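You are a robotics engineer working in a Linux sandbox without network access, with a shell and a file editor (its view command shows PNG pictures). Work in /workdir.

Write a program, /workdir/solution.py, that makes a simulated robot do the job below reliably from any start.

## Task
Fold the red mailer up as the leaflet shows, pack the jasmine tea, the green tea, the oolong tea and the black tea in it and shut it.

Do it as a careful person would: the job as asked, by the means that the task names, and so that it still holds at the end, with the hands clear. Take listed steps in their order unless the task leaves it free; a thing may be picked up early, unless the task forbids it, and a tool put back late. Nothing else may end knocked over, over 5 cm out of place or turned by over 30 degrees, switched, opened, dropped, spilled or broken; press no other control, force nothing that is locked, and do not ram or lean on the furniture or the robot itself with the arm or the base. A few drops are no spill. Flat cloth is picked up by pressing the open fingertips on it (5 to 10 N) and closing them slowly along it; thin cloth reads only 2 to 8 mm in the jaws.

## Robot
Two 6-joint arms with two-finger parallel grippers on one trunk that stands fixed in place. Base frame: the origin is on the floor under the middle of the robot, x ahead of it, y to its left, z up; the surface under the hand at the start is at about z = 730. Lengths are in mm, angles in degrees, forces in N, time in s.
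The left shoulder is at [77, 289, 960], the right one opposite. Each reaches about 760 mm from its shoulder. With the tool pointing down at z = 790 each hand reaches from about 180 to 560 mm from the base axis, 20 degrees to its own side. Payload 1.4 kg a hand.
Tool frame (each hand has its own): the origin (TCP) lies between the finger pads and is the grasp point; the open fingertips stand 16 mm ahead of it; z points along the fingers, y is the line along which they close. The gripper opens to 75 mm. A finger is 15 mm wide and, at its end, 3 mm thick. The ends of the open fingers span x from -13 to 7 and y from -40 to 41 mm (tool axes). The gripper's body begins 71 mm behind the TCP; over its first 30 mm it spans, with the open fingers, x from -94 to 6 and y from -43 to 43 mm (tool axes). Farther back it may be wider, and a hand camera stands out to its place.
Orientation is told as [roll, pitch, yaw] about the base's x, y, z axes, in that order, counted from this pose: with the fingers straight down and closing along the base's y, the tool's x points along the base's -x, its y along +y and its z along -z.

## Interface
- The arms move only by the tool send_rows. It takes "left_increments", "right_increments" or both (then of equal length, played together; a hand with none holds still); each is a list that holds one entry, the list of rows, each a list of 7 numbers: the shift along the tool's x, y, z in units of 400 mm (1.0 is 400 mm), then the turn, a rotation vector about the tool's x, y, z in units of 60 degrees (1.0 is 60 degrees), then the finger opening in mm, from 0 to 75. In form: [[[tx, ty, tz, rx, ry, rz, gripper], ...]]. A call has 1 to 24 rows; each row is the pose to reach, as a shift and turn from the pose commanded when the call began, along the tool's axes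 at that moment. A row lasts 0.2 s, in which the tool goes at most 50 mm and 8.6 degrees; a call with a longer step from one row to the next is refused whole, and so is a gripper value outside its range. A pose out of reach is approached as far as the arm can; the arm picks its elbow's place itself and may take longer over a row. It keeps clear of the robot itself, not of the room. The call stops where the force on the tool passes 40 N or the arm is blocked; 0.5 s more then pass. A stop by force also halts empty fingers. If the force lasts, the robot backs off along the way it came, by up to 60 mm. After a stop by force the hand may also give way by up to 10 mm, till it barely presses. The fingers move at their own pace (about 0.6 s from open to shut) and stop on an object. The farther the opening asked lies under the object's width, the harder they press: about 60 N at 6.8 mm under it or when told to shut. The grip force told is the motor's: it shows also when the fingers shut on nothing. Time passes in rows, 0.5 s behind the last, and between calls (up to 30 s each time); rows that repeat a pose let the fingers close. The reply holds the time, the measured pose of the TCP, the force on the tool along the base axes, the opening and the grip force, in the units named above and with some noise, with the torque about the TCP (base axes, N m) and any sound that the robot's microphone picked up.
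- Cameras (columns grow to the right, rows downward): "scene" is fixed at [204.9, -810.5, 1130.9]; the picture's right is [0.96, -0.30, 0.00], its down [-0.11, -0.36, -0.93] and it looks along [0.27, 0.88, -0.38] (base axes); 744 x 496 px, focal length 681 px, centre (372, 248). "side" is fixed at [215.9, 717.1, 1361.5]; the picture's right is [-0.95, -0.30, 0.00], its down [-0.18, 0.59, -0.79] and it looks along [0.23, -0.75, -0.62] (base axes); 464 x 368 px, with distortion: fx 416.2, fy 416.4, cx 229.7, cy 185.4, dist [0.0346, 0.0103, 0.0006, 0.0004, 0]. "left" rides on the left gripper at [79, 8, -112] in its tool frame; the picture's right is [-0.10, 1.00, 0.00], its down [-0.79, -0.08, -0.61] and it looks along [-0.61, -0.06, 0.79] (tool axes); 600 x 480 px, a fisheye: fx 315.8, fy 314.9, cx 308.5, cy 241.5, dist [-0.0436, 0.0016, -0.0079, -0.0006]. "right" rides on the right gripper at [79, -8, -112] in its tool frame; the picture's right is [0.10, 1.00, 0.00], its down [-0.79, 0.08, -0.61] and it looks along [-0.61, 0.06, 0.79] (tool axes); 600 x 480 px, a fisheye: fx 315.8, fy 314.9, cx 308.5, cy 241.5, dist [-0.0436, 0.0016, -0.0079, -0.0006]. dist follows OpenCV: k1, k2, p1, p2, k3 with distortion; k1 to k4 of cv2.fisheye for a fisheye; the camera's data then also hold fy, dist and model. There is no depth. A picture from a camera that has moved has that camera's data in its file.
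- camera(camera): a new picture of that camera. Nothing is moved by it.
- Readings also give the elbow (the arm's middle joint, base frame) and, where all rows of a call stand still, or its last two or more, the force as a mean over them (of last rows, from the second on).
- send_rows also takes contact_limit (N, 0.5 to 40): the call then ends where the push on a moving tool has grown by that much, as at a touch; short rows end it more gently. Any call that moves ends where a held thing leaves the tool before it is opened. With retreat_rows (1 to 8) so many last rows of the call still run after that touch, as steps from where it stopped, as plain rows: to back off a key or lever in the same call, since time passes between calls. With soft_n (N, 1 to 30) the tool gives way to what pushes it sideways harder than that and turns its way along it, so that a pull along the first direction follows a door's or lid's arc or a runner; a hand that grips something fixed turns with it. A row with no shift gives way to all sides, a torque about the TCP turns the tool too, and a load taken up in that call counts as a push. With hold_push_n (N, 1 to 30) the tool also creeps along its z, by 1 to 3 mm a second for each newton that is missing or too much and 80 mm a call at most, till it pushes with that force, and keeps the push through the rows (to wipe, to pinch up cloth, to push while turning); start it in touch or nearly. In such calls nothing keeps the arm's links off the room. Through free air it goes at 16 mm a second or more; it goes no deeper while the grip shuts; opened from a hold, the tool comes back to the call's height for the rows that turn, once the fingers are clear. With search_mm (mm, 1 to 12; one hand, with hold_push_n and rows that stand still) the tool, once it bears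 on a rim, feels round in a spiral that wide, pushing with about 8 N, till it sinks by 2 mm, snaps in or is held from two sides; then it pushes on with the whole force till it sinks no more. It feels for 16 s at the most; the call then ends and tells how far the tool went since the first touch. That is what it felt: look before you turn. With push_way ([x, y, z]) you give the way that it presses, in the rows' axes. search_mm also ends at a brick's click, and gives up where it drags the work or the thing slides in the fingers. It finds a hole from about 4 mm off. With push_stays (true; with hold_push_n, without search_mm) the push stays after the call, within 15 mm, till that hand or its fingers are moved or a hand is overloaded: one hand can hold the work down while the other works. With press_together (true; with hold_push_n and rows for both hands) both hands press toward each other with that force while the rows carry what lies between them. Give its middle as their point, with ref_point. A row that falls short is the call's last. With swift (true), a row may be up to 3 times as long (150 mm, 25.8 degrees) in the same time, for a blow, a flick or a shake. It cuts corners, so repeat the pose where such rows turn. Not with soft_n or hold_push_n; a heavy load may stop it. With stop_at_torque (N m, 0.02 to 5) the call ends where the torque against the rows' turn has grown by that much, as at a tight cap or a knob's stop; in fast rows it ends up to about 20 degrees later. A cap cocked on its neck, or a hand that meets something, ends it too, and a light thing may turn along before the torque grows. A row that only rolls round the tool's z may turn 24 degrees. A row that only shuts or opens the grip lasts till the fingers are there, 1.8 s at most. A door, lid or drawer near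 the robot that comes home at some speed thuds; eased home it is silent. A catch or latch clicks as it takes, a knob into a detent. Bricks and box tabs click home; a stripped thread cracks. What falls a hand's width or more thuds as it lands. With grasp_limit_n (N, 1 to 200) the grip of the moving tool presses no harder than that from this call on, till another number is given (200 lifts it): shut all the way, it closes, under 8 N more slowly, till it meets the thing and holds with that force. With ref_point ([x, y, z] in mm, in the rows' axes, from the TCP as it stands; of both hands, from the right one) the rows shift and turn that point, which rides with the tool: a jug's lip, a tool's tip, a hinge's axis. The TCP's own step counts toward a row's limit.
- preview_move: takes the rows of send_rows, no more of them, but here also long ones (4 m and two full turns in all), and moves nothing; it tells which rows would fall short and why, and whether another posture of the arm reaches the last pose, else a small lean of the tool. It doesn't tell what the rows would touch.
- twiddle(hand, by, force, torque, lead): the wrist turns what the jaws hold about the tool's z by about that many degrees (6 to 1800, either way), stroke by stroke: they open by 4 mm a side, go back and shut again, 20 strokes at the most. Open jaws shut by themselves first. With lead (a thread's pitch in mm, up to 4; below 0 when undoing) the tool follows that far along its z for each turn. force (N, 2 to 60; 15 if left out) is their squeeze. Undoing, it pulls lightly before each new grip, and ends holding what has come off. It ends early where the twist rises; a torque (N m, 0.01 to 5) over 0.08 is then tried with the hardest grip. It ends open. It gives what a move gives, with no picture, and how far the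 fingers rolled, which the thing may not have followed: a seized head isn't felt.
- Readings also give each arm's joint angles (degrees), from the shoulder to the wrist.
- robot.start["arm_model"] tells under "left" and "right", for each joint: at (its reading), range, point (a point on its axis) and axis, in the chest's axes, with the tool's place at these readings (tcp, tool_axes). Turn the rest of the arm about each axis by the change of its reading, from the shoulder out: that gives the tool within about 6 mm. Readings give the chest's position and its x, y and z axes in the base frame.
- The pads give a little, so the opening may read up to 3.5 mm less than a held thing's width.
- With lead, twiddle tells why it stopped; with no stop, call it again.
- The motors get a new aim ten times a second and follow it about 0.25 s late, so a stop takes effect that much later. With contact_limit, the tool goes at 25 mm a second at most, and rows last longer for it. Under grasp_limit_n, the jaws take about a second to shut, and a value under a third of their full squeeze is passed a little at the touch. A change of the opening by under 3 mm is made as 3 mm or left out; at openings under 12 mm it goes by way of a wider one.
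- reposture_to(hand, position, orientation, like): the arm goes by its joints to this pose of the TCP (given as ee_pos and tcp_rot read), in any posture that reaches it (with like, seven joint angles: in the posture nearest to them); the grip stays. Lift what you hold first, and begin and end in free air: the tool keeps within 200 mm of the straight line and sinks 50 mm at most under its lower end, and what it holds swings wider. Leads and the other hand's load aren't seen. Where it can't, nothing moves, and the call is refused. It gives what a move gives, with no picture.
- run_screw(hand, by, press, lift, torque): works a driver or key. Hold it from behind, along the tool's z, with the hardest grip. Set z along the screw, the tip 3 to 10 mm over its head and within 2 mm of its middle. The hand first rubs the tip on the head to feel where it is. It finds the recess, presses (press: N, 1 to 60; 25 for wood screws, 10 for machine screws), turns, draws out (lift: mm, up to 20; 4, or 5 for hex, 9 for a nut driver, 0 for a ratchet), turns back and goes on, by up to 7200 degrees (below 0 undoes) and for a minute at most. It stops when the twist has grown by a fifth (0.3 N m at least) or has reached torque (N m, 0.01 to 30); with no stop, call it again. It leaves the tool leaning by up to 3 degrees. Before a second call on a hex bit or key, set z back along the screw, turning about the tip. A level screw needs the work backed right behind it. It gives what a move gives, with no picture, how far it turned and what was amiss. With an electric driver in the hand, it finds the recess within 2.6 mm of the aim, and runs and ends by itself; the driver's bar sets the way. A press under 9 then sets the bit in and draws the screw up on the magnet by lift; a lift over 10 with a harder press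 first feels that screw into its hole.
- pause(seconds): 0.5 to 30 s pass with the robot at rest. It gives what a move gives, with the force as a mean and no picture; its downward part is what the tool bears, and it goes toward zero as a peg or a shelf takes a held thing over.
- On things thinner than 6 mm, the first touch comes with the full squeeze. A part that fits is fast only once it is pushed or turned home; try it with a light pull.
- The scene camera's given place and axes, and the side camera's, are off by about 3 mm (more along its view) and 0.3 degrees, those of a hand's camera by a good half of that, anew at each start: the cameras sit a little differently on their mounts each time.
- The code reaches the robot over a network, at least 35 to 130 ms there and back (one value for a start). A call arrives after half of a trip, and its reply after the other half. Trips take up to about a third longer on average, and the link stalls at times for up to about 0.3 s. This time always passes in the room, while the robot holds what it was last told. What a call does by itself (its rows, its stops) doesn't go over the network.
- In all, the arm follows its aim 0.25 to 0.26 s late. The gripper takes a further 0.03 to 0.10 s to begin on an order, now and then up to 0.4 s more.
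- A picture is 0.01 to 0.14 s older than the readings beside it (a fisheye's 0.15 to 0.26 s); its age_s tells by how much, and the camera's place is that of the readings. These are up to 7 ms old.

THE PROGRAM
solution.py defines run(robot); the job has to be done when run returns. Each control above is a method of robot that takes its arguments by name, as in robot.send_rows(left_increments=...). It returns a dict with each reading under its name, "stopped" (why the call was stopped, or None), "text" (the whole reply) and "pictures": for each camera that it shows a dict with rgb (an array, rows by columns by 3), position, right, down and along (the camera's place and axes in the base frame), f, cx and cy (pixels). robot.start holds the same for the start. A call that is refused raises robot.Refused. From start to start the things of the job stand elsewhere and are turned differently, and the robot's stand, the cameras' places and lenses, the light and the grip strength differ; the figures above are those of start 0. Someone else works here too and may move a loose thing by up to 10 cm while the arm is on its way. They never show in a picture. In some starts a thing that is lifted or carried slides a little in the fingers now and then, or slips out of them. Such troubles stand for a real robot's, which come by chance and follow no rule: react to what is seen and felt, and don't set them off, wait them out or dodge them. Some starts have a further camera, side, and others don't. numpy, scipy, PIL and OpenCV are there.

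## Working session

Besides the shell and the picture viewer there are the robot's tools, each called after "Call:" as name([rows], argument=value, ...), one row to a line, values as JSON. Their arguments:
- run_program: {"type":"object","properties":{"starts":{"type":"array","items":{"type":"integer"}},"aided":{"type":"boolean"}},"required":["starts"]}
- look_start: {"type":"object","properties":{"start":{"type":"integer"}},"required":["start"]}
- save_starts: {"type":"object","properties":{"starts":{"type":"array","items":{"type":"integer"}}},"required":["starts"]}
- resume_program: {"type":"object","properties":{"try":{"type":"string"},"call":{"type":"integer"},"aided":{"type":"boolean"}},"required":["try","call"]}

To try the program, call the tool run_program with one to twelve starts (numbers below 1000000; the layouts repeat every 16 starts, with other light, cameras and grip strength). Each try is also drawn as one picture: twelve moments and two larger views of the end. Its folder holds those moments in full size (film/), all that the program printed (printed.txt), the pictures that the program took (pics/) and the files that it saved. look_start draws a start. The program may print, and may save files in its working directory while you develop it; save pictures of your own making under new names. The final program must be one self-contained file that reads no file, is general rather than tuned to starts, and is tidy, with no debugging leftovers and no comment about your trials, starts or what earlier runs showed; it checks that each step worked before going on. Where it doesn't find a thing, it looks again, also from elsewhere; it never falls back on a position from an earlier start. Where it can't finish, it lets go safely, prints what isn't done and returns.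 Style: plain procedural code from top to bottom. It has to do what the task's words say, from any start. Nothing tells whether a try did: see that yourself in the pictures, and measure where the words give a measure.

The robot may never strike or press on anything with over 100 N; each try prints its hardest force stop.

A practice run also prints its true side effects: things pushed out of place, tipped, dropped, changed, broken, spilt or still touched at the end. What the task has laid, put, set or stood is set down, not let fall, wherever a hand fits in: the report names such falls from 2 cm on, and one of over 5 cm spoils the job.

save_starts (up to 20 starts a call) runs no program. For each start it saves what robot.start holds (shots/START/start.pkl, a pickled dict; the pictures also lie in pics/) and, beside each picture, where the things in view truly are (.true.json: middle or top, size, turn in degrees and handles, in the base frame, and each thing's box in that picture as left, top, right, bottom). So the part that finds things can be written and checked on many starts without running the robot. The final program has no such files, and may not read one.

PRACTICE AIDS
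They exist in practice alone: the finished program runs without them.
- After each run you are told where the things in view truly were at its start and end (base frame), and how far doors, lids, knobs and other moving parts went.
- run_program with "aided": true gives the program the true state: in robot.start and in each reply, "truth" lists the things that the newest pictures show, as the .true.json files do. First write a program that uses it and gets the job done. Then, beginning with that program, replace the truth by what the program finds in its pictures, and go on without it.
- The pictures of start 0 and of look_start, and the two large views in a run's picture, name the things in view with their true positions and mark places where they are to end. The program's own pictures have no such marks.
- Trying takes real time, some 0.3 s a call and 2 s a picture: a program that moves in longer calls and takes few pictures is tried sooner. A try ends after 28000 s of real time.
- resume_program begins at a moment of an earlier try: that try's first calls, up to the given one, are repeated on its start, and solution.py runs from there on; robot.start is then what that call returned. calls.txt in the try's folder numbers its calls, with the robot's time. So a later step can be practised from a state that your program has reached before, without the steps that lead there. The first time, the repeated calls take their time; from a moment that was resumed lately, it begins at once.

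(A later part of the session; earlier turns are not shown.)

```bash
cd /workdir; cat src/c_arm.py
```

```text
# ---------------------------------------------------------------- the arms

JOINTS = [0, 1, 3, 4, 5, 6]
STIFFNESS = np.array([80, 80, 80, 10, 10, 10.])
PLAY = np.radians([.18, 0, 0, 0, .13, .1])
SAG = np.radians([0, 0, .1, .3, .1, 0])
FINGER = np.array([(5.5, 14.5), (-1.5, 14.5), (5, 5), (-10, 5), (4, -5), (-8, -5), (-18, -5), (3, -15), (-12, -15), (-26, -15),
                   (2, -27), (-18, -27), (-38, -27), (0, -39), (-25, -39), (-55, -39), (-2, -51), (-25, -51), (-50, -51),
                   (-75, -48), (-95, -51)])
PALM = np.array([(x, y, -76, 16) for x in (-80, -56, -32, -8) for y in (-30, 0, 30)] + [(-72, 0, -98, 18)]
                + [(-44, 0, z, 31) for z in (-100, -125, -150)] + [(15, 0, -122, 8), (45, 0, -122, 8), (85, 0, -120, 22)])


def read_chain(start, h):
    m = start['arm_model'][h]
    chest = rigid(np.round(start['chest position']), square(np.array(start['chest axes']).T))
    axes = np.array(m['axis'])[JOINTS] @ chest[:3, :3].T
    return SimpleNamespace(zero=np.radians(m['at'])[JOINTS], points=apply(chest, m['point'])[JOINTS],
                           axes=axes / norm(axes, axis=1)[:, None],
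                           tool=chest @ rigid(m['tcp'], square(np.array(m['tool_axes']).T)))


def corrected(chain, offsets, base):
    return SimpleNamespace(zero=chain.zero - offsets, points=apply(base, chain.points),
                           axes=chain.axes @ base[:3, :3].T, tool=base @ chain.tool)


def forward(chain, q):
    """Tool pose, and the places and directions of the joint axes."""
    rot, shift, points, axes = np.eye(3), np.zeros(3), [], []
    for axis, point, angle in zip(chain.axes, chain.points, q - chain.zero):
        axes.append(rot @ axis)
        points.append(rot @ point + shift)
        step = rotm(axis, angle)
        shift = shift + rot @ (point - step @ point)
        rot = rot @ step
    return rigid(shift, rot) @ chain.tool, np.array(points), np.array(axes)


def jacobian(chain, q):
    M, points, axes = forward(chain, q)
    return M, np.vstack([np.cross(axes, M[:3, 3] - points).T, axes.T])


def inverse(chain, M, q):
    """Joint angles near q for the tool pose M; None where there are none."""
    weight = np.array([1, 1, 1, 200, 200, 200.])
    for _ in range(30):
        F, J = jacobian(chain, q)
        e = np.r_[M[:3, 3] - F[:3, 3], rotvec(M[:3, :3] @ F[:3, :3].T)] * weight
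        if np.abs(e).max() < .02:
            return q
        J = J * weight[:, None]
        d = np.linalg.solve(J.T @ J + np.eye(6) * 4, J.T @ e)
        q = q + d * min(1, .4 / np.abs(d).max())
    return None


def gravity(chain, q):
    """Torque (N m) of the arm's weight about each joint."""
    M, P, axes = forward(chain, q)
    centres = np.array([(P[1] + P[2]) / 2, (P[2] + P[3]) / 2, P[4], M[:3] @ [-35, 0, -110, 1]])
    masses = np.array([1.2, 1, .8, 1]) * (np.arange(6)[:, None] <= [1, 2, 3, 5])
    return -np.cross(axes, masses @ centres - masses.sum(1)[:, None] * P)[:, 2] / 102


def spare(a, q):
    """Degrees left to the nearest joint limit."""
    return -99 if q is None else np.degrees(np.minimum(q - a.range[:, 0], a.range[:, 1] - q)).min()


def posture(h, M):
    """Joint angles for the true tool pose M, in the arm's usual posture."""
    a = s.arm[h]
    wrist = M[:3] @ [-44, 0, -150, 1] - a.read.points[0]
    q = np.radians([0, 35, 95, 45, 90, 0])
    q[0] = -np.arctan2(wrist[1], wrist[0])
    F, _, axes = forward(a.true, q)
    q[5] = np.clip(rotvec(M[:3, :3] @ F[:3, :3].T) @ axes[5], -2, 2)
    return inverse(a.true, M, q)


def within_limits(h, q):
    """Joint angles that keep the fingertips where q has them, with the wrist turned back from its limits."""
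    a = s.arm[h]
    if spare(a, q) < -12:
        raise Trouble(f'the {h} hand cannot take that pose')
    goal, kept = apply(forward(a.true, q)[0], TIP), np.clip(q, *(a.range + np.radians([4.5, -4.5])).T)
    for _ in range(4 * (kept != q).any()):
        M, points, axes = forward(a.true, kept)
        kept[:3] += np.linalg.solve(np.cross(axes[:3], apply(M, TIP) - points[:3]).T, goal - apply(M, TIP))
    return kept


def hand_balls(gap):
    """Balls (x, y, z, radius) that fill the gripper and its camera, in the tool frame."""
    r = np.minimum((3 + (14.5 - FINGER[:, 1]) * .28) / 2, np.interp(FINGER[:, 0], [-95, -50], [6, 11]))
    rails = [(x, g * max(54 - gap / 2, 30), -78, 8) for x in (-6, -82) for g in (-1, 1)]
    return np.vstack([np.c_[FINGER[:, 0], g * (gap / 2 + r), FINGER[:, 1], r] for g in (-1, 1)] + [PALM, rails])


def arm_balls(chain, q, gap):
    M, P, axes = forward(chain, q)
    hand = hand_balls(gap)
    out = axes[4] * np.sign(axes[4] @ (P[4] - P[5]))
    links = [(*(P[4] + out * k), 31) for k in (-35, -5, 20)] + [(*((P[3] + P[4]) / 2), 35)]
    links += [(*(P[3] + (P[2] - P[3]) * k), 42) for k in np.linspace(0, 1, 6)]
    return np.vstack([np.c_[apply(M, hand[:, :3]), hand[:, 3]], links])


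def balls_now(h):
    a = s.arm[h]
    return arm_balls(a.true, a.q, a.gap)


def upper_arm(h):
    points = forward(s.arm[h].true, s.arm[h].q)[1]
    return np.c_[np.linspace(points[1], points[2], 8), np.full(8, 42)]


def ball_gap(A, B):
    return (norm(A[:, None, :3] - B[None, :, :3], axis=2) - A[:, None, 3] - B[None, :, 3]).min()


def room(balls, other, folds):
    """Distances from an arm to the other arm, the robot's stand, the leaflet, the table, the mailer and the teas."""
    p, r = balls[:, :3], balls[:, 3]
    height = p[:, 2] - s.table
    out = {'arm': ball_gap(balls, other) - 10,
           'stand': (np.hypot(np.maximum(p[:, 0] - 170, 0), np.maximum(p[:, 2] - 850, 0)) - r).min(),
           'leaflet': (s.far + .4 * height - p[:, 0] - r).min(),
           'table': (height - r).min(),
           'mailer': (card_distance(apply(inv(s.box), p), folds) - r).min()}
    for name, place in s.teas.items():
        out[name] = (norm(np.maximum(np.abs(apply(inv(place), p) - [0, 0, 10]) - TEA / 2, 0), axis=1) - r).min()
    return out


def ease(h, poses, gap=40, but=None):
    """How well an arm takes these poses: the least of the degrees to a joint's limit and the mm to anything in the way."""
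    a, q, least = s.arm[h], None, 99
    for M in poses:
        q = posture(h, M) if q is None else inverse(a.true, M, q)
        if spare(a, q) < 0:
            return -99
        gaps = room(arm_balls(a.true, q, gap), np.zeros((1, 4)), np.eye(4)[None])
        least = min(least, spare(a, q), np.degrees(q[2]) - 38, gaps['stand'], gaps['leaflet'],
                    *(gaps[name] + 9 for name in s.teas if name != but))
    return least


# ---------------------------------------------------------------- talking to the robot

def reading(reply, h):
    rot = Rotation.from_euler('xyz', reply[h + '_tcp_rot'], degrees=True).as_matrix()
    return rigid(reply[h + '_ee_pos'], rot @ DOWN)


def camera_pose(picture):
    return rigid(picture['position'], square(np.stack([picture[k] for k in ('right', 'down', 'along')], 1)))


def note(reply):
    """Keep the reply, and where the joints truly stand, with their play and sag."""
    s.reply = reply
    s.heard += reply['text'].lower().count('click')
    for h, a in s.arm.items():
        rough = np.radians(reply[h + '_joint angles'])[JOINTS]
        q = inverse(a.read, reading(reply, h), rough)
        q = rough if q is None else q
        a.play = np.clip(a.play - (q - a.motors), -PLAY, PLAY)
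        a.motors = q
        a.q = q + a.play + SAG * gravity(a.read, q)


def call(name, **arguments):
    try:
        reply = getattr(s.robot, name)(**arguments)
    except s.robot.Refused as refusal:
        raise Trouble(f'{name} was refused: {refusal}')
    if name != 'camera':
        note(reply)
    return reply


def tool(h):
    return forward(s.arm[h].true, s.arm[h].q)[0]


def tip(h, point=TIP):
    """Where a point of the tool is, in the mailer's frame."""
    return apply(inv(s.box) @ tool(h), point)


def opening(h):
    return s.reply[h + '_finger_gap']


def rest(h):
    """Drop the push of a hand and make its commanded pose known again."""
    a, M = s.arm[h], reading(s.reply, h)
    call('reposture_to', hand=h, position=M[:3, 3].tolist(),
         orientation=Rotation.from_matrix(M[:3, :3] @ DOWN).as_euler('xyz', degrees=True).tolist())
    a.command, a.aim, a.aim_q, a.force, a.way = M, tool(h), a.q, np.zeros(3), np.zeros(6)


def begin(robot):
    start = robot.start
    s.robot, s.arm, s.heard, s.table, s.angles, s.teas, s.sightings = robot, {}, 0, 730., {}, {}, []
    s.far, s.calibrated, s.curled, s.latched, s.packed = 650, False, set(), set(), []
    s.fixed = {c: camera_pose(p) for c, p in start['pictures'].items() if c not in HANDS}
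    for h in HANDS:
        chain, mount = read_chain(start, h), inv(reading(start, h)) @ camera_pose(start['pictures'][h])
        s.arm[h] = SimpleNamespace(read=chain, true=chain, range=np.radians(start['arm_model'][h]['range'])[JOINTS],
                                   motors=np.radians(start[h + '_joint angles'])[JOINTS], play=np.zeros(6),
                                   gap=start[h + '_finger_gap'], lever=TIP, holds=None, told_mount=mount, mount=mount)
    note(start)
    for h in HANDS:
        rest(h)


def send(plans, **options):
    """Turn planned joint angles into rows and send them."""
    poses = [{h: (forward(s.arm[h].read, row.told)[0], row.gap) for h, row in zip(plans, rows)} for rows in zip(*plans.values())]
    while poses:
        rows, last = [], {h: s.arm[h].command for h in plans}
        for i, pose in enumerate(poses):
            parts = int(max(max(np.divide(apart(last[h], pose[h][0]), (48, 8.3))) for h in plans)) + 1
            rows += [(i + (k + 1) // parts, {h: (between(last[h], M, (k + 1) / parts), gap) for h, (M, gap) in pose.items()})
                     for k in range(parts)]
            last = {h: pose[h][0] for h in plans}
        rows, arguments = rows[:24], {}
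        for h in plans:
            steps = [(inv(s.arm[h].command) @ row[h][0], row[h][1]) for _, row in rows]
            arguments[h + '_increments'] = [[[*(D[:3, 3] / 400).tolist(), *(np.degrees(rotvec(D)) / 60).tolist(), float(np.clip(gap, 0, 75))]
                                             for D, gap in steps]]
        reply = call('send_rows', **arguments, **options)
        parted = re.search(r'stopped in row (\d+).*left the tool', reply['text'])
        done, end = rows[min(int(parted[1]), len(rows)) - 1 if parted else -1]
        for h in plans:
            s.arm[h].command, s.arm[h].gap = end[h][0], end[h][1]
        idle = {h: a.command for h, a in s.arm.items() if h not in plans and a.force.any()}
        if reply['stopped']:
            for h, a in s.arm.items():
                a.command = reading(reply, h)
        if 'short by' in reply['text'] or reply['stopped'] and (not parted or any(s.arm[h].holds for h in plans)):
            raise Trouble(f"the move ended early: {reply['stopped'] or 'out of reach'}")
        for h, M in idle.items() if parted else ():
            send({h: [SimpleNamespace(told=inverse(s.arm[h].read, M, s.arm[h].motors), gap=s.arm[h].gap)]})
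        poses = poses[min(done, len(poses) - 1) if parted else done:]


def plan(h, path, gaps=None, forces=None, hold=1, lever=None, against=None):
    """Commands that lead the tool through true poses. They run ahead by the joints' friction, by the forces wanted at
    the tool's point lever, and by what it takes to withstand the pushes (place, force) listed in against."""
    a = s.arm[h]
    count = len(path)
    lever = a.lever if lever is None else lever

    def per_row(value, now):
        value = np.array(now if value is None else value, float)
        if value.ndim == np.ndim(now):
            value = np.linspace(now, value, count + 1)[1:]
        return list(value) + [value[-1]] * (count + hold - len(value))

    q, rows = a.aim_q, []
    since, way = q if a.force.any() else a.q, a.way
    for i, (M, gap, force) in enumerate(zip(list(path) + [path[-1]] * hold, per_row(gaps, a.gap), per_row(forces, a.force))):
        q = within_limits(h, inverse(a.true, M, q))
        moving = np.abs(q - since) > np.radians(.12)
        way = np.where(moving, np.sign(q - since), way * (.6 if i < count else 1))
        since = np.where(moving, q, since)
        load = gravity(a.true, q)
        friction = np.radians([.4, .35, .3, .9, .95, 1] + np.abs(load) * [0, .1, .11, .25, 1, 0])
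        wrench = np.r_[force, np.cross(M[:3, :3] @ lever, force)]
        if against:
            place, push = against[min(i, count - 1)]
            wrench -= np.r_[push, np.cross(place - M[:3, 3], push)]
        told = q - SAG * load + way * (friction + PLAY) + jacobian(a.true, q)[1].T @ wrench / 1000 / STIFFNESS
        told = np.clip(told, *(a.range + np.radians([1.3, -1.3])).T)
        rows.append(SimpleNamespace(aim=M, q=q, told=told, gap=gap, force=force, lever=lever, way=way))
    return rows


def play(plans, **options):
    """Run the plans of one hand or of both."""
    for i in range(len(next(iter(plans.values())))):
        true, told = [], []
        for h, a in s.arm.items():
            row = plans[h][i] if h in plans else SimpleNamespace(q=a.q, told=a.motors, gap=a.gap)
            true.append(arm_balls(a.true, row.q, row.gap))
            told.append(arm_balls(a.read, row.told, row.gap))
        if min(ball_gap(*true), ball_gap(*told) + 15) < 3:
            raise Trouble('the hands would meet')
    send(plans, **options)
    for h, rows in plans.items():
        a, end = s.arm[h], rows[-1]
        a.aim, a.aim_q, a.force, a.lever, a.way = end.aim, end.q, end.force, end.lever, end.way
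    for h, a in s.arm.items():
        if a.holds and opening(h) < .7:
            raise Trouble(f'the {h} hand has lost the {a.holds[0]}')


def follow(h, path, gaps=None, forces=None, hold=1, lever=None, **options):
    play({h: plan(h, path, gaps, forces, hold, lever)}, **options)


def go(h, *poses, step=30, gap=None, force=None, hold=1, **options):
    """Straight moves through the poses, at most step mm to a row."""
    path, A = [], s.arm[h].aim
    for B in poses:
        count = int(max(np.divide(apart(A, B), (step, 6)))) + 1
        path += [between(A, B, (i + 1) / count) for i in range(count)]
        A = B
    follow(h, path, gap, force, hold, **options)


def backed(M, back=0, up=0):
    """The tool pose M drawn back along the fingers and lifted."""
    return rigid([0, 0, up]) @ M @ rigid([0, 0, -back])


def travel(h, M, gap=None, hold=2):
    """A free move to M by way of the joints, round whatever is known to be in the way."""
    a = s.arm[h]
    gap = a.gap if gap is None else gap
    first, last = a.aim_q, within_limits(h, posture(h, M))
    if norm(first - last) < .01 and gap == a.gap:
        return
    if tool(OTHER[h])[2, 3] > s.table + 240 and ball_gap(arm_balls(a.true, last, gap), balls_now(OTHER[h])) < 60:
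        travel(OTHER[h], rigid([290, -SIDE[h] * 430, 1010], turn(Y, -25) @ DOWN))
    other, folds = balls_now(OTHER[h]), folded(s.angles)

    def free(q):
        balls = arm_balls(a.true, q, max(gap, a.gap, 46 * bool(a.holds)))
        if a.holds:
            corners = apply(forward(a.true, q)[0] @ inv(a.holds[1]), [(x, y, 10) for x in (-13, 13) for y in (-25, 0, 25)])
            balls = np.vstack([balls, np.c_[corners, np.full(6, 12)]])
        return np.array(list(room(balls, other, folds).values()))

    def leg(p, q, step):
        count = int(max(np.divide(apart(forward(a.true, p)[0], forward(a.true, q)[0]), (step, step / 6)).max(),
                        np.degrees(np.abs(q - p).max()) * 6 / step)) + 1
        return list(np.linspace(p, q, count + 1)[1:])

    ends = [(forward(a.true, q)[0], free(q)) for q in (first, last)]

    def passable(p, q):
        for k in leg(p, q, 18)[::-1]:
            here = forward(a.true, k)[0]
            need = np.minimum(20, np.min([gaps - 2 + .1 * apart(end, here)[0] for end, gaps in ends], 0))
            if (free(k) < need).any():
                return False
        return True

    def detours(end):
        poses = [backed(end, back, up) for back, up in ((0, 30), (40, 0), (20, 60), (80, 0), (50, 110), (120, 40), (0, 170))]
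        return [q for q in (posture(h, P) for P in poses) if spare(a, q) > 4]

    route = [first, last]
    if not passable(first, last):
        outs = [first] + [q for q in detours(ends[0][0]) if passable(first, q)]
        ins = [last] + [q for q in detours(ends[1][0]) if passable(q, last)]
        pairs = sorted(((p, q) for p in outs for q in ins), key=lambda pq: norm(pq[0] - first) + norm(pq[1] - last))
        route = next(([first, p, q, last] for p, q in pairs if passable(p, q)), None)
        for height in (900, 970):
            for y in (150, 300, 420):
                via = posture(h, rigid([360, SIDE[h] * y, height], turn(Y, -20) @ DOWN)) if route is None else None
                p = None if via is None else next((p for p in outs if passable(p, via)), None)
                q = None if p is None else next((q for q in ins if passable(via, q)), None)
                route = route if q is None else [first, p, via, q, last]
        if route is None:
            raise Trouble(f'no free way for the {h} hand')
    joints = [k for p, q in zip(route, route[1:]) if p is not q for k in leg(p, q, 40) + [q]]
    follow(h, [forward(a.true, q)[0] for q in joints], gap, np.zeros(3), hold)


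def attitude(h, yaw=0, pitch=0, lean=0):
    """Yaw turns the fingers' sloping side inward, pitch points them toward that side, lean points them inward."""
    return turn(Z, -SIDE[h] * yaw) @ turn(Y, -pitch) @ turn(X, -SIDE[h] * lean)


def at(p, rot, point=TIP, frame=None):
    """The tool pose that has the given point of the tool at p of the mailer's frame."""
    rot = rot @ DOWN
    return (s.box if frame is None else frame) @ rigid(np.array(p, float) - rot @ point, rot)


def pointing(azimuth, tilt, spin=0):
    """The fingers tilted from straight down toward an azimuth, after a spin about the vertical."""
    return turn(Z, azimuth) @ turn(Y, -tilt) @ turn(Z, spin - azimuth)


def grasp(name, along, reach, slant=0, toe=1):
    """The tool round a panel of the flat blank: the tips reach mm from its crease, the fingers slanted along the crease."""
    _, p, d, _ = PANELS[name]
    d = np.array([*d, 0.])
    e = np.abs(np.cross(Z, d))
    x, z = -toe * (e * cos(slant) + d * sin(slant)), e * sin(slant) - d * cos(slant)
    rot = np.stack([x, np.cross(z, x), z], 1)
    return rigid([*p, 1] + d * reach + e * along - rot @ TIP, rot)
```

```bash
cd /workdir; cat dev.py; cat src/b_model.py | head -100; cat tmp/ed.py
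```

```text
"development helpers: checkpoints, truth, dry runs"
import pickle,sys,os,time,traceback
import core,builtins
from core import *
LOUD=False
def print(*a,**k):
    if LOUD or s.dry: return builtins.print(*a,**k)
    with open('log.txt','a') as f: builtins.print(*a,**k,file=f)
np.set_printoptions(precision=1,suppress=True,linewidth=200)
s.n=0; s.truth={}; s.dry=False; s.verbose=False
SHORT={'front wall':'front','back wall':'back','tuck flap':'tuck'}
def short(n):
    n=n[len('red mailer '):]
    return SHORT.get(n,n.replace(' wall top',' top').replace(' wall','').replace('lid wing','wing'))
def take_truth(r):
    for t in r.get('truth') or []: s.truth[t['name']]=t; t['call']=s.n
_call=core.call
def call(name,**kw):
    if s.dry: return None
    s.n+=1
    try: r=_call(name,**kw)
    except Trouble: raise
    take_truth(r)
    if name=='send_rows' and 'told' in s.__dict__:
        for h,q in s.told.items():
            d=np.degrees(q-s.arm[h].motors)
            if np.abs(d).max()>12 or r['stopped'] and 'blocked' in r['stopped']: print('  off',s.n,h,d,r[h+'_wrist_force'],list(kw)[1:])
    if name!='camera':
        for l in r['text'].split('\n'):
            if not (l.startswith(('left_','right_','clock','chest','stops so far')) or 'allow a turn' in l): print('  !',s.n,l)
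    return r
core.call=call
_send=core.send
def send(plans,**kw):
    s.told={h:rows[-1].told for h,rows in plans.items()}; return _send(plans,**kw)
core.send=send
def save(name):
    if s.dry: return
    pickle.dump({k:v for k,v in s.__dict__.items() if k not in('robot','reply','dry','verbose')},open(name+'.pkl','wb'))
def load(robot,f):
    s.__dict__.update(pickle.load(open(f,'rb'))); s.robot=robot; s.reply=robot.start
def true_angles(): return {short(n):t['now'] for n,t in s.truth.items() if 'now' in t}
def true_box():
    m=s.truth['red mailer']; return on_table(*m['centre'][:2],m['yaw']+90)
def true_teas(): return {n:rigid([*t['centre'][:2],t['centre'][2]-10],turn(Z,t['yaw'])) for n,t in s.truth.items() if n.endswith(' tea')}
def state(tag=''):
    if s.dry or 'red mailer' not in s.truth: return print(tag)
    m=s.truth.get('red mailer')
    if m: print(tag,'T',*np.int32(m['centre'][:2]),int(wrap(m['yaw']+90)),m.get('tilt') or '',' '.join('%s%s%d'%(''.join(w[0] for w in short(n).split()) if ' ' in short(n) else short(n),'=' if t['call']==s.n else '~',round(t['now'])) for n,t in s.truth.items() if abs(t.get('now',0))>1 and (t['call']==s.n or s.__dict__.get('stale')) and not any(k in n for k in s.__dict__.get('mute',()))))
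def look(tag,*cams):
    for c in cams or ('scene',): call('camera',camera=c)
    state(tag)
def show(tag,h,point=TIP):
    if s.dry: return
    a=s.arm[h]; M=inv(s.box)@tool(h); A=inv(s.box)@a.aim; t=np.r_[point,1]
    print(tag,h[0],'tip',M[:3]@t,'err',(M-A)[:3]@t,np.degrees(rotvec(M[:3,:3]@A[:3,:3].T)).round(),'F',s.reply[h+'_wrist_force'],'g',s.reply[h+'_finger_gap'],end=' '); state()
def guarded(main):
    def run(robot):
        try: main(robot)
        except Trouble as e: print('ERR',e,[(f.name,f.lineno) for f in traceback.extract_tb(sys.exc_info()[2])][1:]); look('end',L,R,'scene')
    return run
def make_dry():
    s.dry=True
    def send(plans,**kw):
        for h,rows in plans.items():
            a=s.arm[h]; worst={}; m=99; other=balls_now(OTHER[h]); F=folded(s.angles); j3=999
            for r in rows:
                m=min(m,spare(a,r.told)); j3=min(j3,np.degrees(r.q[2]))
                b=arm_balls(a.true,r.q,r.gap)
                for k,v in room(b[b[:,3]>4],other,F).items(): worst[k]=min(worst.get(k,999),v)
            a.q=a.motors=r.q; a.gap=r.gap
            st=[f for f in traceback.extract_stack() if f.name not in('send','follow','go','travel','play')][-2:]
            bad={k:round(v) for k,v in worst.items() if v<{'table':2,'mailer':-4}.get(k,12)}
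            if m<8 or j3<48 or bad or s.verbose: print('   ',*[f'{f.name}:{f.lineno}' for f in st],h,'marg %.0f'%m,np.degrees(r.q).round(),bad)
    core.send=send
    def rest(h,lift=0):
        a=s.arm[h]; a.command=forward(a.read,a.motors)[0]; a.aim,a.aim_q,a.force,a.way=tool(h),a.q,np.zeros(3),np.zeros(6)
    core.rest=rest; globals()['rest']=rest
    s.dry_gap=True

def trace(tag,h=None,point=TIP):
    if s.dry: return
    if h: print(tag,h[0],tip(h,point),'g',s.reply[h+'_finger_gap'],s.reply[h+'_gripper_force'],'F',s.reply[h+'_wrist_force'],end=' ')
    if tag.startswith('TROUBLE'): tag+=' '+str([(f.name,f.lineno) for f in traceback.extract_tb(sys.exc_info()[2])][1:]); builtins.print(s.n,tag[:150])
    state('' if h else tag)
core.trace=trace
_est=core.estimate
def ab(n): return ''.join(w[0] for w in n.split()) if ' ' in n else n
def estimate(views,box,angles,unsure,loose):
    t0=time.process_time(); fit=_est(views,box,angles,unsure,loose)
    T=true_angles(); fresh={short(n) for n,t in s.truth.items() if 'now' in t and t['call']>s.n-len(views)}
    tb=true_box() if 'red mailer' in s.truth else fit.box
    if s.__dict__.get('keep',1): pickle.dump(dict(views=[(v.name,{**v.picture,'rgb':int(v.picture['rgb'].sum())},v.camera,v.balls) for v in views],box=box,angles=dict(angles),sd=unsure,loose=loose,T=T,fresh=fresh,tbox=tb,table=s.table),open('sv%03d.pkl'%s.n,'wb'))
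    D=inv(tb)@fit.box
    print('  sv',s.n,'off',D[:2,3].round(),'%.1f'%heading(D),'moved %.0f %.0f'%apart(box,fit.box),'q %.2f'%fit.quality,'%.0fs'%(time.process_time()-t0),' '.join('%s %.0f/%.0f%s'%(ab(n),fit.angles.get(n,0),T.get(n,np.nan),'' if n in fresh else '?') for n in loose if n in unsure or fit.angles.get(n,0)!=angles.get(n,0) or n in fresh and abs(T[n]-fit.angles.get(n,0))>12))
    return fit
core.estimate=estimate
_persist=core.persist
def persist(step,*a):
    save('c%d'%s.n); print('##',step.__name__,*a,'call',s.n,'t',s.reply.get('clock'),'real %.0f'%(time.time()-T0)); _persist(step,*a)
core.persist=persist
T0=time.time()
def steps(robot,names,start=None):
    if start: load(robot,start)
    else: begin(robot)
    for i,n in enumerate(names):
        print('##',n,'call',s.n,'t',s.reply.get('clock')); exec(n,core.__dict__); save('c%d'%s.n)
def whole(robot,start=None,first=None):
    "the whole job, or from a checkpoint and the step of that name on"
    if start:
        core.begin=lambda r: load(r,start); core.STEPS[:]=core.STEPS[[x[1].__name__+''.join(x[2:3]) for x in core.STEPS].index(first):]
    try: core.run(robot)
    except Exception: print(traceback.format_exc()); builtins.print(traceback.format_exc()[-400:])
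    look('END',L,R); print('real %.0f'%(time.time()-T0),'clock',s.reply['clock'],'calls',s.n)

# ---------------------------------------------------------------- the mailer
# Its frame has the origin under the middle of the floor, x toward the lid and z up.
# A panel is (parent, point of its crease, direction away from the crease, outline when flat).

def mailer_panels():
    def whole(half):
        return half + [(u, -v) for u, v in half[::-1]]

    panels = {
        'floor': (None, None, None, whole([(-56, 92), (56, 92)])),
        'front': ('floor', (-56, 0), (-1, 0), whole([(-56, 90), (-114.5, 90), (-114.5, 10), (-111.5, 7), (-104.5, 2)])),
        'back': ('floor', (56, 0), (1, 0), whole([(56, 90), (114.7, 90)])),
        'lid': ('back', (114.7, 0), (1, 0), whole([(114.7, 83.3), (224, 83.3)])),
        'tuck': ('lid', (224, 0), (1, 0), whole([(224, 78.5), (258, 78.5), (265, 77), (272, 72.5), (276, 66), (277.5, 58)]))}
    ear = [(59, 89), (112.5, 89), (111, 116), (97, 141.3), (62, 141.3), (59, 138)]
    wing = [(118.5, 82), (120, 93), (125, 103), (135, 114), (148, 123.5), (163, 132.5), (202.5, 132.5), (218.5, 84), (218.5, 82)]
    for side, g in SIDE.items():
        for name, parent, crease, outline in (
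                ('front ear', 'front', 89, [(-u, v) for u, v in ear]),
                ('back ear', 'back', 89, ear),
                ('outer', 'floor', 92, [(-57, 92), (57, 92), (57, 150.5), (-57, 150.5)]),
                ('top', side + ' outer', 150.5, [(-55, 150.5), (55, 150.5), (55, 156.3), (-55, 156.3)]),
                ('inner', side + ' top', 156.3, [(-53.5, 156.3), (53.5, 156.3), (50.7, 213.3), (-50.7, 213.3)]),
                ('wing', 'lid', 82, wing)):
            panels[f'{side} {name}'] = (parent, (0, g * crease), (0, g), [(u, g * v) for u, v in outline])
    return panels


def flat_maps():
    """Maps of the flat blank, a pixel to the mm: which panel lies there, and how far each panel is."""
    label = np.full((900, 900), 255, np.uint8)
    far = []
    for k, panel in enumerate(PANELS.values()):
        mask = np.zeros((900, 900), np.uint8)
        cv2.fillPoly(mask, [np.int32((np.array(panel[3])[:, ::-1] + 450) * 16)], 1, shift=4)
        label[mask > 0] = k
        far.append(cv2.distanceTransform(1 - mask, cv2.DIST_L2, 5))
    return label, np.array(far)


def rim_points():
    """Points round every panel: panel number, place, outward normal, and whether the card is cut there."""
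    out = []
    for k, panel in enumerate(PANELS.values()):
        A = np.array(panel[3], float)
        B = np.roll(A, -1, 0)
        sense = np.sign((A[:, 0] * B[:, 1] - A[:, 1] * B[:, 0]).sum())
        for a, b in zip(A, B):
            count = int(norm(b - a) / 5)
            n = np.array([b[1] - a[1], a[0] - b[0]]) * sense / norm(b - a)
            for t in (np.arange(count) + .5) / max(count, 1):
                p = a + (b - a) * t
                out.append([k, *p, 1, *n, 0, LABEL[tuple(np.int32(p + n * 1.4 + 450.5))] in (255, k)])
    out = np.array(out)
    return out[:, 0].astype(int), out[:, 1:4], out[:, 4:7], out[:, 7] > 0


PANELS = mailer_panels()
NAMES = list(PANELS)
LABEL, FAR = flat_maps()
RIM_PANEL, RIM_POINT, RIM_NORMAL, RIM_CUT = rim_points()
CREASE = dict(front=1.8, tuck=1.7, ear=.52, wing=1.05)  # N mm to the degree
TEA = np.array([46., 70, 20])
# Colours as tint() gives them, counted from the table's: mean and spread.
TABLE_TINT = (0, 0, -.1), (.04, .055, .25)
TEA_TINT = {'jasmine tea': ((-.1, .14, .35), (.05, .07, .25)), 'green tea': ((-.5, -.22, -.2), (.18, .22, .7)),
            'oolong tea': ((-.46, .62, -.4), (.18, .2, .7)), 'black tea': ((.04, -.05, -1.3), (.2, .22, .3))}


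def folded(angles):
    """For each panel the transform from the flat blank to where these crease angles put it."""
    out = {}
    for name, (parent, p, d, _) in PANELS.items():
        out[name] = out[parent] if parent else np.eye(4)
        if parent and angles.get(name):
            rot, p = turn([d[1], -d[0], 0], angles[name]), np.array([*p, 1.])
            out[name] = out[parent] @ rigid(p - rot @ p, rot)
    return np.array(list(out.values()))


def lineage(name):
    """A panel and those between it and the floor."""
    return [name, *lineage(PANELS[name][0])] if name else []


def carried(name, angles):
    return folded(angles)[NAMES.index(name)]


def card_distance(points, folds):
    """Distance from each point (mailer frame) to each panel."""
    q = (points[None] - folds[:, None, :3, 3]) @ folds[:, :3, :3]
    i = np.clip(q[..., :2] + 450.5, 0, 899).astype(int)
    return np.hypot(FAR[np.arange(len(folds))[:, None], i[..., 0], i[..., 1]], q[..., 2] - 1) - 1

FILES={k:'/workdir/src/'+v for k,v in dict(a='a_math.py',b='b_model.py',c='c_arm.py',d='d_see.py',e='e_job.py',f='f_steps.py',g='g_run.py').items()}
FILES['dev']='/workdir/dev.py'
def sub(a,b):
    hits=[(f,open(f).read()) for f in FILES.values()]; n=sum(t.count(a) for f,t in hits)
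    assert n==1,(a,n)
    for f,t in hits:
        if a in t: open(f,'w').write(t.replace(a,b))
def body(name,new):
    hits=[f for k,f in FILES.items() if k!='dev' and '\ndef %s('%name in open(f).read()]; assert len(hits)==1,name
    t=open(hits[0]).read(); i=t.index('\ndef %s('%name)+1; j=t.find('\n\n\n',i)
    new=new.strip('\n')
    if j<0: t=t[:i]+new+'\n' if new else t[:i].rstrip('\n')+'\n'
    else: t=t[:i]+new+t[j:] if new else t[:i]+t[j+3:]
    open(hits[0],'w').write(t)
```

```bash
cd /workdir; cat src/d_see.py
```

```text
# ---------------------------------------------------------------- seeing

def lens(picture, slope):
    """Distance from the picture's centre, in focal lengths, of a ray at this angle from the axis."""
    k = picture.get('dist')
    if picture.get('model') == 'fisheye':
        t = slope ** 2
        return slope * (1 + t * (k[0] + t * (k[1] + t * (k[2] + t * k[3]))))
    r = np.tan(np.minimum(slope, 1.2))
    return r if k is None else r * (1 + r ** 2 * (k[0] + r ** 2 * (k[1] + r ** 2 * k[4])))


def project(picture, camera, points):
    q = (points - camera[:3, 3]) @ camera[:3, :3]
    r = np.hypot(q[..., 0], q[..., 1]) + 1e-9
    scale = lens(picture, np.minimum(np.arctan2(r, q[..., 2]), 1.5)) / r
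    return q[..., :2] * scale[..., None] * [picture['f'], picture.get('fy', picture['f'])] + [picture['cx'], picture['cy']]


def sample(image, pixels, outside=0):
    pixels = np.clip(pixels, -50, 2000).astype(np.float32)
    return cv2.remap(image, pixels[..., 0], pixels[..., 1], cv2.INTER_LINEAR, borderValue=outside)


def in_view(picture, pixels):
    height, width = picture['rgb'].shape[:2]
    inside = (pixels > 6).all(-1) & (pixels < [width - 7, height - 7]).all(-1)
    return inside & ((norm(pixels - [picture['cx'], picture['cy']], axis=-1) < 290) | (picture.get('model') != 'fisheye'))


def hidden(eye, points, balls, margin):
    """Which of the points the balls hide from the eye."""
    ray = points - eye
    length = norm(ray, axis=1)[:, None]
    centre = balls[:, :3] - eye
    along = ray / length @ centre.T
    near = norm(centre, axis=1)
    size = balls[:, 3] * 1.3 + margin + near * .02
    return ((near > size + 25) & (along > 0) & (along < length + balls[:, 3]) & (near ** 2 - along ** 2 < size ** 2)).any(1)


def snap(name, picture=None):
    """A picture with its camera's true pose, its redness, and the balls of the arms that may hide things."""
    picture = picture or call('camera', camera=name)['pictures'][name]
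    rgb = picture['rgb'].astype(np.float32)
    red, green = rgb[..., 0], rgb[..., 1]
    camera = tool(name) @ s.arm[name].mount if name in HANDS else s.fixed[name]
    return SimpleNamespace(name=name, picture=picture, camera=camera, rgb=rgb, strength=red - 1.2 * green,
                           red=np.clip(((red - green) / (red + green + 8) - .2) / .22, 0, 1),
                           balls=np.vstack([part(h) for h in HANDS for part in (balls_now, upper_arm)]))


def runs(eye, rays, folds, panels):
    """How far each ray runs (in lengths of itself) till it meets each of these panels; all in the mailer's frame."""
    origin = (eye - folds[panels, None, :3, 3]) @ folds[panels, :3, :3]
    way = rays @ folds[panels, :3, :3]
    run = (1 - origin[..., 2]) / np.where(np.abs(way[..., 2]) < 1e-9, 1e-9, way[..., 2])
    i, j = (np.clip(origin[..., k] + way[..., k] * run + 450.5, 0, 899).astype(int) for k in (0, 1))
    return np.where((LABEL[i, j] == panels[:, None]) & (run > 0), run, np.inf)


def cast(eye, rays, folds):
    return runs(eye, rays, folds, np.arange(len(folds))).min(0)


def fan(view, box, radius):
    """Rays of a view, some 6 mm apart at the mailer: their origin, direction, redness and colour."""
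    picture, eye = view.picture, view.camera[:3, 3]
    middle = apply(box, [20, 0, 50]) - eye
    step = int(np.clip(6.5 * picture['f'] / norm(middle), 3, 9))
    rows, columns = (i[step // 2::step, step // 2::step].ravel() for i in np.indices(view.red.shape))
    offset = (np.c_[columns, rows] - [picture['cx'], picture['cy']]) / [picture['f'], picture.get('fy', picture['f'])]
    off, slopes = norm(offset, axis=1) + 1e-9, np.linspace(0, 1.2, 60)
    slope = np.interp(off, lens(picture, slopes), slopes)
    rays = np.c_[offset * (np.sin(slope) / off)[:, None], np.cos(slope)] @ view.camera[:3, :3].T
    red = view.red[rows, columns]
    keep = in_view(picture, np.c_[columns, rows]) & (norm(np.cross(rays, middle), axis=1) < radius)
    keep[keep] = (red[keep] > .8) | ~hidden(eye, eye + rays[keep] * (norm(middle) + 100), view.balls, 2)
    colour = np.log(cv2.GaussianBlur(view.rgb, (0, 0), 1)[rows, columns, 0] + 12)
    return np.c_[np.tile(eye, (len(rays), 1)), rays, red, colour][keep]


def scan_mailer(views, box, angles, unsure, span):
    """A coarse search far and wide for the place and crease angles that make the panels cover the red, each in an even shade."""
    fans = [fan(v, box, 290 + span) for v in views]
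    data = np.vstack(fans)
    red, shade, every = data[:, 6], data[:, 7], np.arange(len(NAMES))
    source = np.repeat(np.arange(len(views)) * len(NAMES), [len(f) for f in fans])

    def cost(panel, depth):
        on = np.isfinite(depth)
        group, weight, here = (source + panel)[on], red[on], shade[on]
        trust = weight
        for _ in range(2):
            mean = np.bincount(group, trust * here) / (np.bincount(group, trust) + 1e-9)
            odd = 1 - np.exp(-((here - mean[group]) / .16) ** 2)
            trust = weight * (1.02 - odd)
        return red[~on].sum() + (1 - weight + .5 * weight * odd).sum()

    def hits(place, folds, panels):
        run = runs(apply(inv(place), data[:, :3]), data[:, 3:6] @ place[:3, :3], folds, panels)
        return panels[run.argmin(0)], run.min(0)

    def best_place(starts, steps):
        folds = folded(bent)

        def placed(M):
            return cost(*hits(M, folds, every)) + min(60, np.sum(np.divide(apart(box, M), (5, 2)) ** 2) * 3), M

        least, place = min(map(placed, starts), key=lambda pair: pair[0])
        for step in steps:
            moves = [rigid(g * step * d) for d in (X, Y) for g in (-1, 1)] + [rigid(0, turn(Z, g * step / 3)) for g in (-1, 1)]
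            for _ in range(8):
                value, M = min((placed(place @ move) for move in moves), key=lambda pair: pair[0])
                if value >= least:
                    break
                least, place = value, M
        return place

    bent, shifts = dict(angles), np.arange(-span, span + 1, 40)
    place = best_place([box @ rigid([x, y, 0], turn(Z, yaw)) for x in shifts for y in shifts for yaw in shifts[::3] / 5], (24, 12, 4))
    for name in [*sorted(unsure, key=unsure.get, reverse=True), *(n for n in unsure if unsure[n] > 3)]:
        moving = np.array([k for k, n in enumerate(NAMES) if name in lineage(n)])
        panel, depth = hits(place, folded(bent), np.setdiff1d(every, moving))
        sizes = (4, 8, 13, *range(20, 200, 9)) if unsure[name] > 3 else range(14, 200, 12)
        low, high = -50 if 'ear' in name else -30 if 'wing' in name else -8, 150 if 'inner' in name else 106
        changes = np.array([0] + [g * k for k in sizes for g in (-1, 1) if low < angles.get(name, 0) + g * k < high])
        costs = []
        for change in changes:
            own, near = hits(place, folded({**bent, name: angles.get(name, 0) + change}), moving)
            costs.append(cost(np.where(near < depth, own, panel), np.minimum(near, depth)))
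        best = np.argmin(costs + np.minimum((changes / unsure[name]) ** 2 * 2, 120 / unsure[name]))
        bent[name] = angles.get(name, 0) + changes[best]
    return best_place([place], (12, 4)), bent


def rim_in(folds, panel, points):
    return np.einsum('nij,nj->ni', folds[panel, :3, :3], points) + folds[panel, :3, 3]


def visible_rims(view, camera, box, folds):
    """The rim points that this view should show, as outlines against the background or as cut edges before other card."""
    local = inv(box) @ camera
    eye, axes = local[:3, 3], folds[RIM_PANEL, :3, :3]
    place = rim_in(folds, RIM_PANEL, RIM_POINT)
    ray = place - eye
    depth = norm(ray, axis=1)[:, None]
    outward = np.einsum('nij,nj->ni', axes, RIM_NORMAL)
    across = np.cross(ray, np.cross(outward, axes[:, :, 2]))
    across /= norm(across, axis=1)[:, None] + 1e-9
    across *= np.where((across * outward).sum(1) < 0, -1, 1)[:, None] * depth / view.picture['f']
    facing = -(ray * axes[:, :, 2]).sum(1) / depth[:, 0]
    behind = np.minimum(cast(eye, ray + 4 * across, folds), cast(eye, ray + 8 * across, folds))
    seen = (cast(eye, ray, folds) > 1 - 3 / depth[:, 0]) & in_view(view.picture, project(view.picture, local, place))
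    seen &= ~hidden(camera[:3, 3], apply(box, place), view.balls, 2)
    outline = seen & np.isinf(behind) & np.isfinite(cast(eye, ray - 4 * across, folds))
    ridge = seen & ~outline & RIM_CUT & (behind > 1 + 8 / depth[:, 0]) & (-(ray * outward).sum(1) > .4 * depth[:, 0])
    ridge &= depth[:, 0] < 1.1 * view.picture['f']
    k = np.flatnonzero(outline | ridge)
    points = RIM_POINT[k] + (np.sign(facing[k]) * outline[k])[:, None] * Z
    pixels = project(view.picture, local, rim_in(folds, RIM_PANEL[k], points))
    along = project(view.picture, local, place[k] + np.cross(outward, axes[:, :, 2])[k]) - project(view.picture, local, place[k])
    normal = along[:, ::-1] * [1, -1] / (norm(along, axis=1)[:, None] + 1e-9)
    normal *= np.sign(((project(view.picture, local, place[k] + across[k]) - project(view.picture, local, place[k])) * normal).sum(1))[:, None]
    return SimpleNamespace(panel=RIM_PANEL[k], points=points, pixels=pixels, normal=normal, ridge=ridge[k],
                           spacing=np.minimum(1, norm(along, axis=1)))


def match_rims(view, rims, reach):
    """Search up to reach pixels across each rim for where it really is."""
    steps = np.arange(-reach - 3, reach + 3.1, .5)
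    across = rims.pixels[:, None] + rims.normal[:, None] * steps[None, :, None]
    red, strength = sample(view.red, across), sample(view.strength, across)
    inside, outside = strength[:, :-12], strength[:, 12:]
    drop = (strength[:, 4:-8] - strength[:, 8:-4]) / (np.abs(inside) + 10) * red[:, :-12] * (1 - np.minimum(red[:, 10:-2], red[:, 12:]))
    dip = (np.minimum(inside, outside) - strength[:, 6:-6]) / (np.abs(inside + outside) / 2 + 10) * red[:, :-12] * red[:, 12:]
    score = np.where(rims.ridge[:, None], dip, drop)
    best = (score * np.exp(-.5 * (steps[6:-6] / reach) ** 2)).argmax(1)
    rows = np.arange(len(best))
    near = np.clip(best[:, None] + np.arange(-2, 3), 0, score.shape[1] - 1)
    weight = np.maximum(score[rows[:, None], near], 0) ** 2 + 1e-9
    rims.found = score[rows, best] > .14
    rims.target = rims.pixels + rims.normal * ((steps[6:-6][near] * weight).sum(1) / weight.sum(1))[:, None]


def fit_mailer(views, box, angles, place_sd, angle_sd, camera_sd, reaches):
    """Fit the mailer's place, the named crease angles and a small error of each camera to the rims in the pictures."""
    names = list(angle_sd)
    sd = np.r_[place_sd, [angle_sd[n] for n in names], np.tile(np.repeat(camera_sd, 3) * np.repeat([1, np.pi / 180], 3), len(views))]
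    shared = 3 + len(names)

    def state(x):
        x = x * sd
        return (rigid([x[0], x[1], 0]) @ box @ rigid([0, 0, 0], turn(Z, x[2])),
                {**angles, **{n: angles.get(n, 0) + d for n, d in zip(names, x[3:])}},
                [v.camera @ twist(x[shared + 6 * i:shared + 6 * i + 6]) for i, v in enumerate(views)])

    def misses(x):
        place, bent, cameras = state(x)
        folds = folded(bent)
        return np.concatenate([((project(v.picture, inv(place) @ c, rim_in(folds, r.panel, r.points)) - r.target) * r.normal).sum(1)
                               for v, c, r in zip(views, cameras, rims)])

    x = np.zeros(len(sd))
    for reach in reaches:
        place, bent, cameras = state(x)
        rims = [visible_rims(v, c, place, folded(bent)) for v, c in zip(views, cameras)]
        scale = np.concatenate([np.full(len(r.panel), reach if v.name in HANDS else max(3, reach / 2)) for v, r in zip(views, rims)])
        if len(scale) < 10:
            return SimpleNamespace(box=box, angles=angles, cameras=cameras, quality=0, count=0, cov=np.diag(sd ** 2), sd=angle_sd, agree={})
        for v, r in zip(views, rims):
            r.found, r.target = np.zeros(0, bool), np.zeros((0, 2))
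            if len(r.panel):
                match_rims(v, r, reach if v.name in HANDS else max(3, reach // 2))
        found, spacing, panel = (np.concatenate([getattr(r, key) for r in rims]) for key in ('found', 'spacing', 'panel'))
        e = misses(x)
        J = np.stack([(misses(x + d) - e) / 1e-3 for d in np.eye(len(x)) * 1e-3], 1)
        change = np.zeros(len(x))
        for _ in range(6):
            left = e + J @ change
            weight = found * spacing / ((scale / 3) ** 2 + left ** 2) / 2
            H = J.T @ (J * weight[:, None]) + np.eye(len(x))
            change = -np.linalg.solve(H, J.T @ (weight * e) + x)
        x = x + change
    place, bent, cameras = state(x)
    good = found & (np.abs(misses(x)) < 2)
    cov = inv(H) * np.outer(sd, sd)
    return SimpleNamespace(box=place, angles=bent, cameras=cameras, quality=good.mean(), count=good.sum(), cov=cov,
                           sd={n: cov[3 + i, 3 + i] ** .5 for i, n in enumerate(names)},
                           agree={n: (good[panel == k].sum(), (panel == k).sum()) for k, n in enumerate(NAMES)})


def top_view(view, image, corner, shape, step):
    """An image of a view laid out on a level grid that begins at corner; NaN where the view does not show it."""
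    grid = corner + step * np.stack([*np.indices(shape), np.zeros(shape)], -1)
    pixels = project(view.picture, view.camera, grid)
    out = sample(image, pixels)
    coarse = grid[::3, ::3]
    covered = hidden(view.camera[:3, 3], coarse.reshape(-1, 3), view.balls, 4).reshape(coarse.shape[:2])
    out[~in_view(view.picture, pixels) | covered.repeat(3, 0).repeat(3, 1)[:shape[0], :shape[1]]] = np.nan
    return out


def find_blank(views):
    """The place of the flat blank that explains most of the red in the views, and the share of it that is seen."""
    votes = np.array([top_view(v, v.red * 2 - 1, (0, -720, s.table), (240, 360), 4) for v in views])
    votes = (np.nansum(votes, 0) / np.maximum(1, np.isfinite(votes).sum(0))).astype(np.float32)
    shape = (LABEL < 255) - .7 * ((LABEL == 255) & (FAR.min(0) < 24))
    best = (-1, None)
    for angle in range(0, 360, 4):
        offsets = np.stack(np.meshgrid(*[np.arange(-80, 81.) * 4] * 2, indexing='ij'), -1) @ turn(Z, angle)[:2, :2]
        i = np.clip(offsets + 450.5, 0, 899).astype(int)
        score = cv2.filter2D(votes, -1, shape[i[..., 0], i[..., 1]].astype(np.float32), borderType=cv2.BORDER_CONSTANT)[45:165]
        row, column = np.unravel_index(score.argmax(), score.shape)
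        if score.max() > best[0]:
            best = (score.max(), on_table((row + 45) * 4, column * 4 - 720, angle))
    return best[1], best[0] * 16 / np.abs(shape).sum()


def tint(rgb):
    """Red and blue against green, and brightness, as logarithms."""
    r, g, b = np.moveaxis(np.log(rgb + 6), -1, 0)
    return np.stack([r - g, b - g, g], -1)


def tea_likeness(view, name):
    """For each pixel, how much it looks like the top of that tea rather than like the table or anything else."""
    if not hasattr(view, 'tint'):
        view.tint = tint(cv2.GaussianBlur(view.rgb, (0, 0), .8))
        wood = top_view(view, view.tint, (250, -320, s.table), (55, 100), 8).reshape(-1, 3)
        wood = wood[(wood[:, 0] - wood[:, 1] > .2) & (wood[:, 0] > 0) & (wood[:, 0] < .45) & (wood[:, 2] > 3.9)]
        view.tint -= np.median(wood, 0) if len(wood) > 30 else (.17, -.31, 4.8)
        view.tint[..., 2] = np.maximum(view.tint[..., 2], -1.3)
    tea, table = (np.exp(-.5 * (((view.tint - mean) / spread) ** 2).sum(-1)) for mean, spread in (TEA_TINT[name], TABLE_TINT))
    return (tea / (tea + table + .04)).astype(np.float32)


def match_tea(name, views, middle, span, step, yaws):
    """The best place for a tea within span of middle (a point under it), and how well it fits there, from 0 to 1."""
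    pad, half = int(90 / step), np.array(span) // step
    corner = middle + [*(-(pad + half) * step), TEA[2]]
    maps = [top_view(v, tea_likeness(v, name), corner, 2 * (pad + half) + 1, step) for v in views]
    best = (-9, None)
    for yaw in yaws:
        outline = (TEA[:2] / 2 * [(1, 1), (-1, 1), (-1, -1), (1, -1)]) @ turn(Z, yaw)[:2, :2].T
        total, seen = 0, 0
        for view, likeness in zip(views, maps):
            toward = view.camera[:3, 3] - middle
            top, whole = np.zeros((2, 2 * pad + 1, 2 * pad + 1), np.uint8)
            for mask, points in ((top, outline), (whole, np.vstack([outline, outline + toward[:2] * TEA[2] / toward[2]]))):
                cv2.fillConvexPoly(mask, cv2.convexHull(np.int32((points[:, ::-1] / step + pad) * 16)), 1, shift=4)
            ring = (cv2.distanceTransform(1 - whole, cv2.DIST_L2, 3) * step < 13) & (whole == 0)
            weight = np.float32(top / top.sum() - ring / ring.sum())
            total += cv2.matchTemplate(np.nan_to_num(likeness - .5), weight, cv2.TM_CCORR)
            seen += cv2.matchTemplate(np.float32(np.isfinite(likeness)), np.abs(weight) / 2, cv2.TM_CCORR)
        score = total / np.maximum(seen, .8) * (1 - .25 * np.exp(-seen))
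        i = np.unravel_index(score.argmax(), score.shape)
        if score[i] > best[0]:
            best = (score[i], rigid(middle + step * np.array([*(i - half), 0]), turn(Z, yaw)))
    return best[1], best[0]


def find_tea(name, views, middle, span):
    place, _ = match_tea(name, views, np.array(middle, float), span, 4, range(0, 180, 15))
    return match_tea(name, views, place[:3, 3], (12, 12), 1, heading(place) + np.arange(-16, 17, 2))


def sight(name):
    """Measure where a camera is over the flat blank, for the calibration."""
    view = snap(name)
    known = sum(seen[0] == name for seen in s.sightings) > 1 or name not in HANDS
    fit = fit_mailer([view], s.box, {}, (.01, .01, .01), {}, (10, 4), (16, 10, 6, 4, 3) if known else (44, 36, 28, 20, 14, 10, 6, 4, 3))
    if fit.quality < .7 or fit.count < 70:
        return False
    noise = np.diag(np.repeat([.6, .003], 3) ** 2) + fit.cov[3:, 3:]
    s.sightings.append((name, s.arm[name].q if name in HANDS else camera_pose(view.picture), inv(s.box) @ fit.cameras[0],
                        inv(np.linalg.cholesky(noise))))
    return True


def calibrate():
    """Joint offsets, base and camera mount of each arm, the fixed cameras and the blank's place, from all sightings."""
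    sd = np.r_[[.035] * 6, [2] * 3, [.007] * 3, [1.5] * 3, [.003] * 3]

    def model(h, x):
        a, x = s.arm[h], x * sd
        foot = rigid(a.read.points[0])
        return corrected(a.read, x[:6], foot @ twist(x[6:12]) @ inv(foot)), a.told_mount @ twist(x[12:])

    def place(x):
        return rigid(x[36:39]) @ s.box @ rigid([0, 0, 0], turn(Z, x[39]))

    def errors(x):
        models = {L: model(L, x[:18]), R: model(R, x[18:36])}
        out = [x[:36], x[36:] / 20]
        for name, where, seen, whiten in s.sightings:
            told = forward(models[name][0], where)[0] @ models[name][1] if name in HANDS else where
            D = inv(place(x) @ seen) @ told
            e = np.r_[D[:3, 3], rotvec(D)]
            out.append(whiten @ e if name in HANDS else e / [4, 4, 8, .007, .007, .007])
        return np.concatenate(out)

    x = least_squares(errors, np.zeros(40), loss='soft_l1', f_scale=2, ftol=1e-4).x
    s.box = place(x)
    s.table = s.box[2, 3]
    for h, part in zip(HANDS, (x[:18], x[18:36])):
        a = s.arm[h]
        a.true, a.mount = model(h, part)
        a.aim = forward(a.true, a.aim_q)[0]
    for name, _, seen, _ in s.sightings:
        if name not in HANDS:
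            s.fixed[name] = s.box @ seen
    return np.abs(errors(x)[40:]).max()
```

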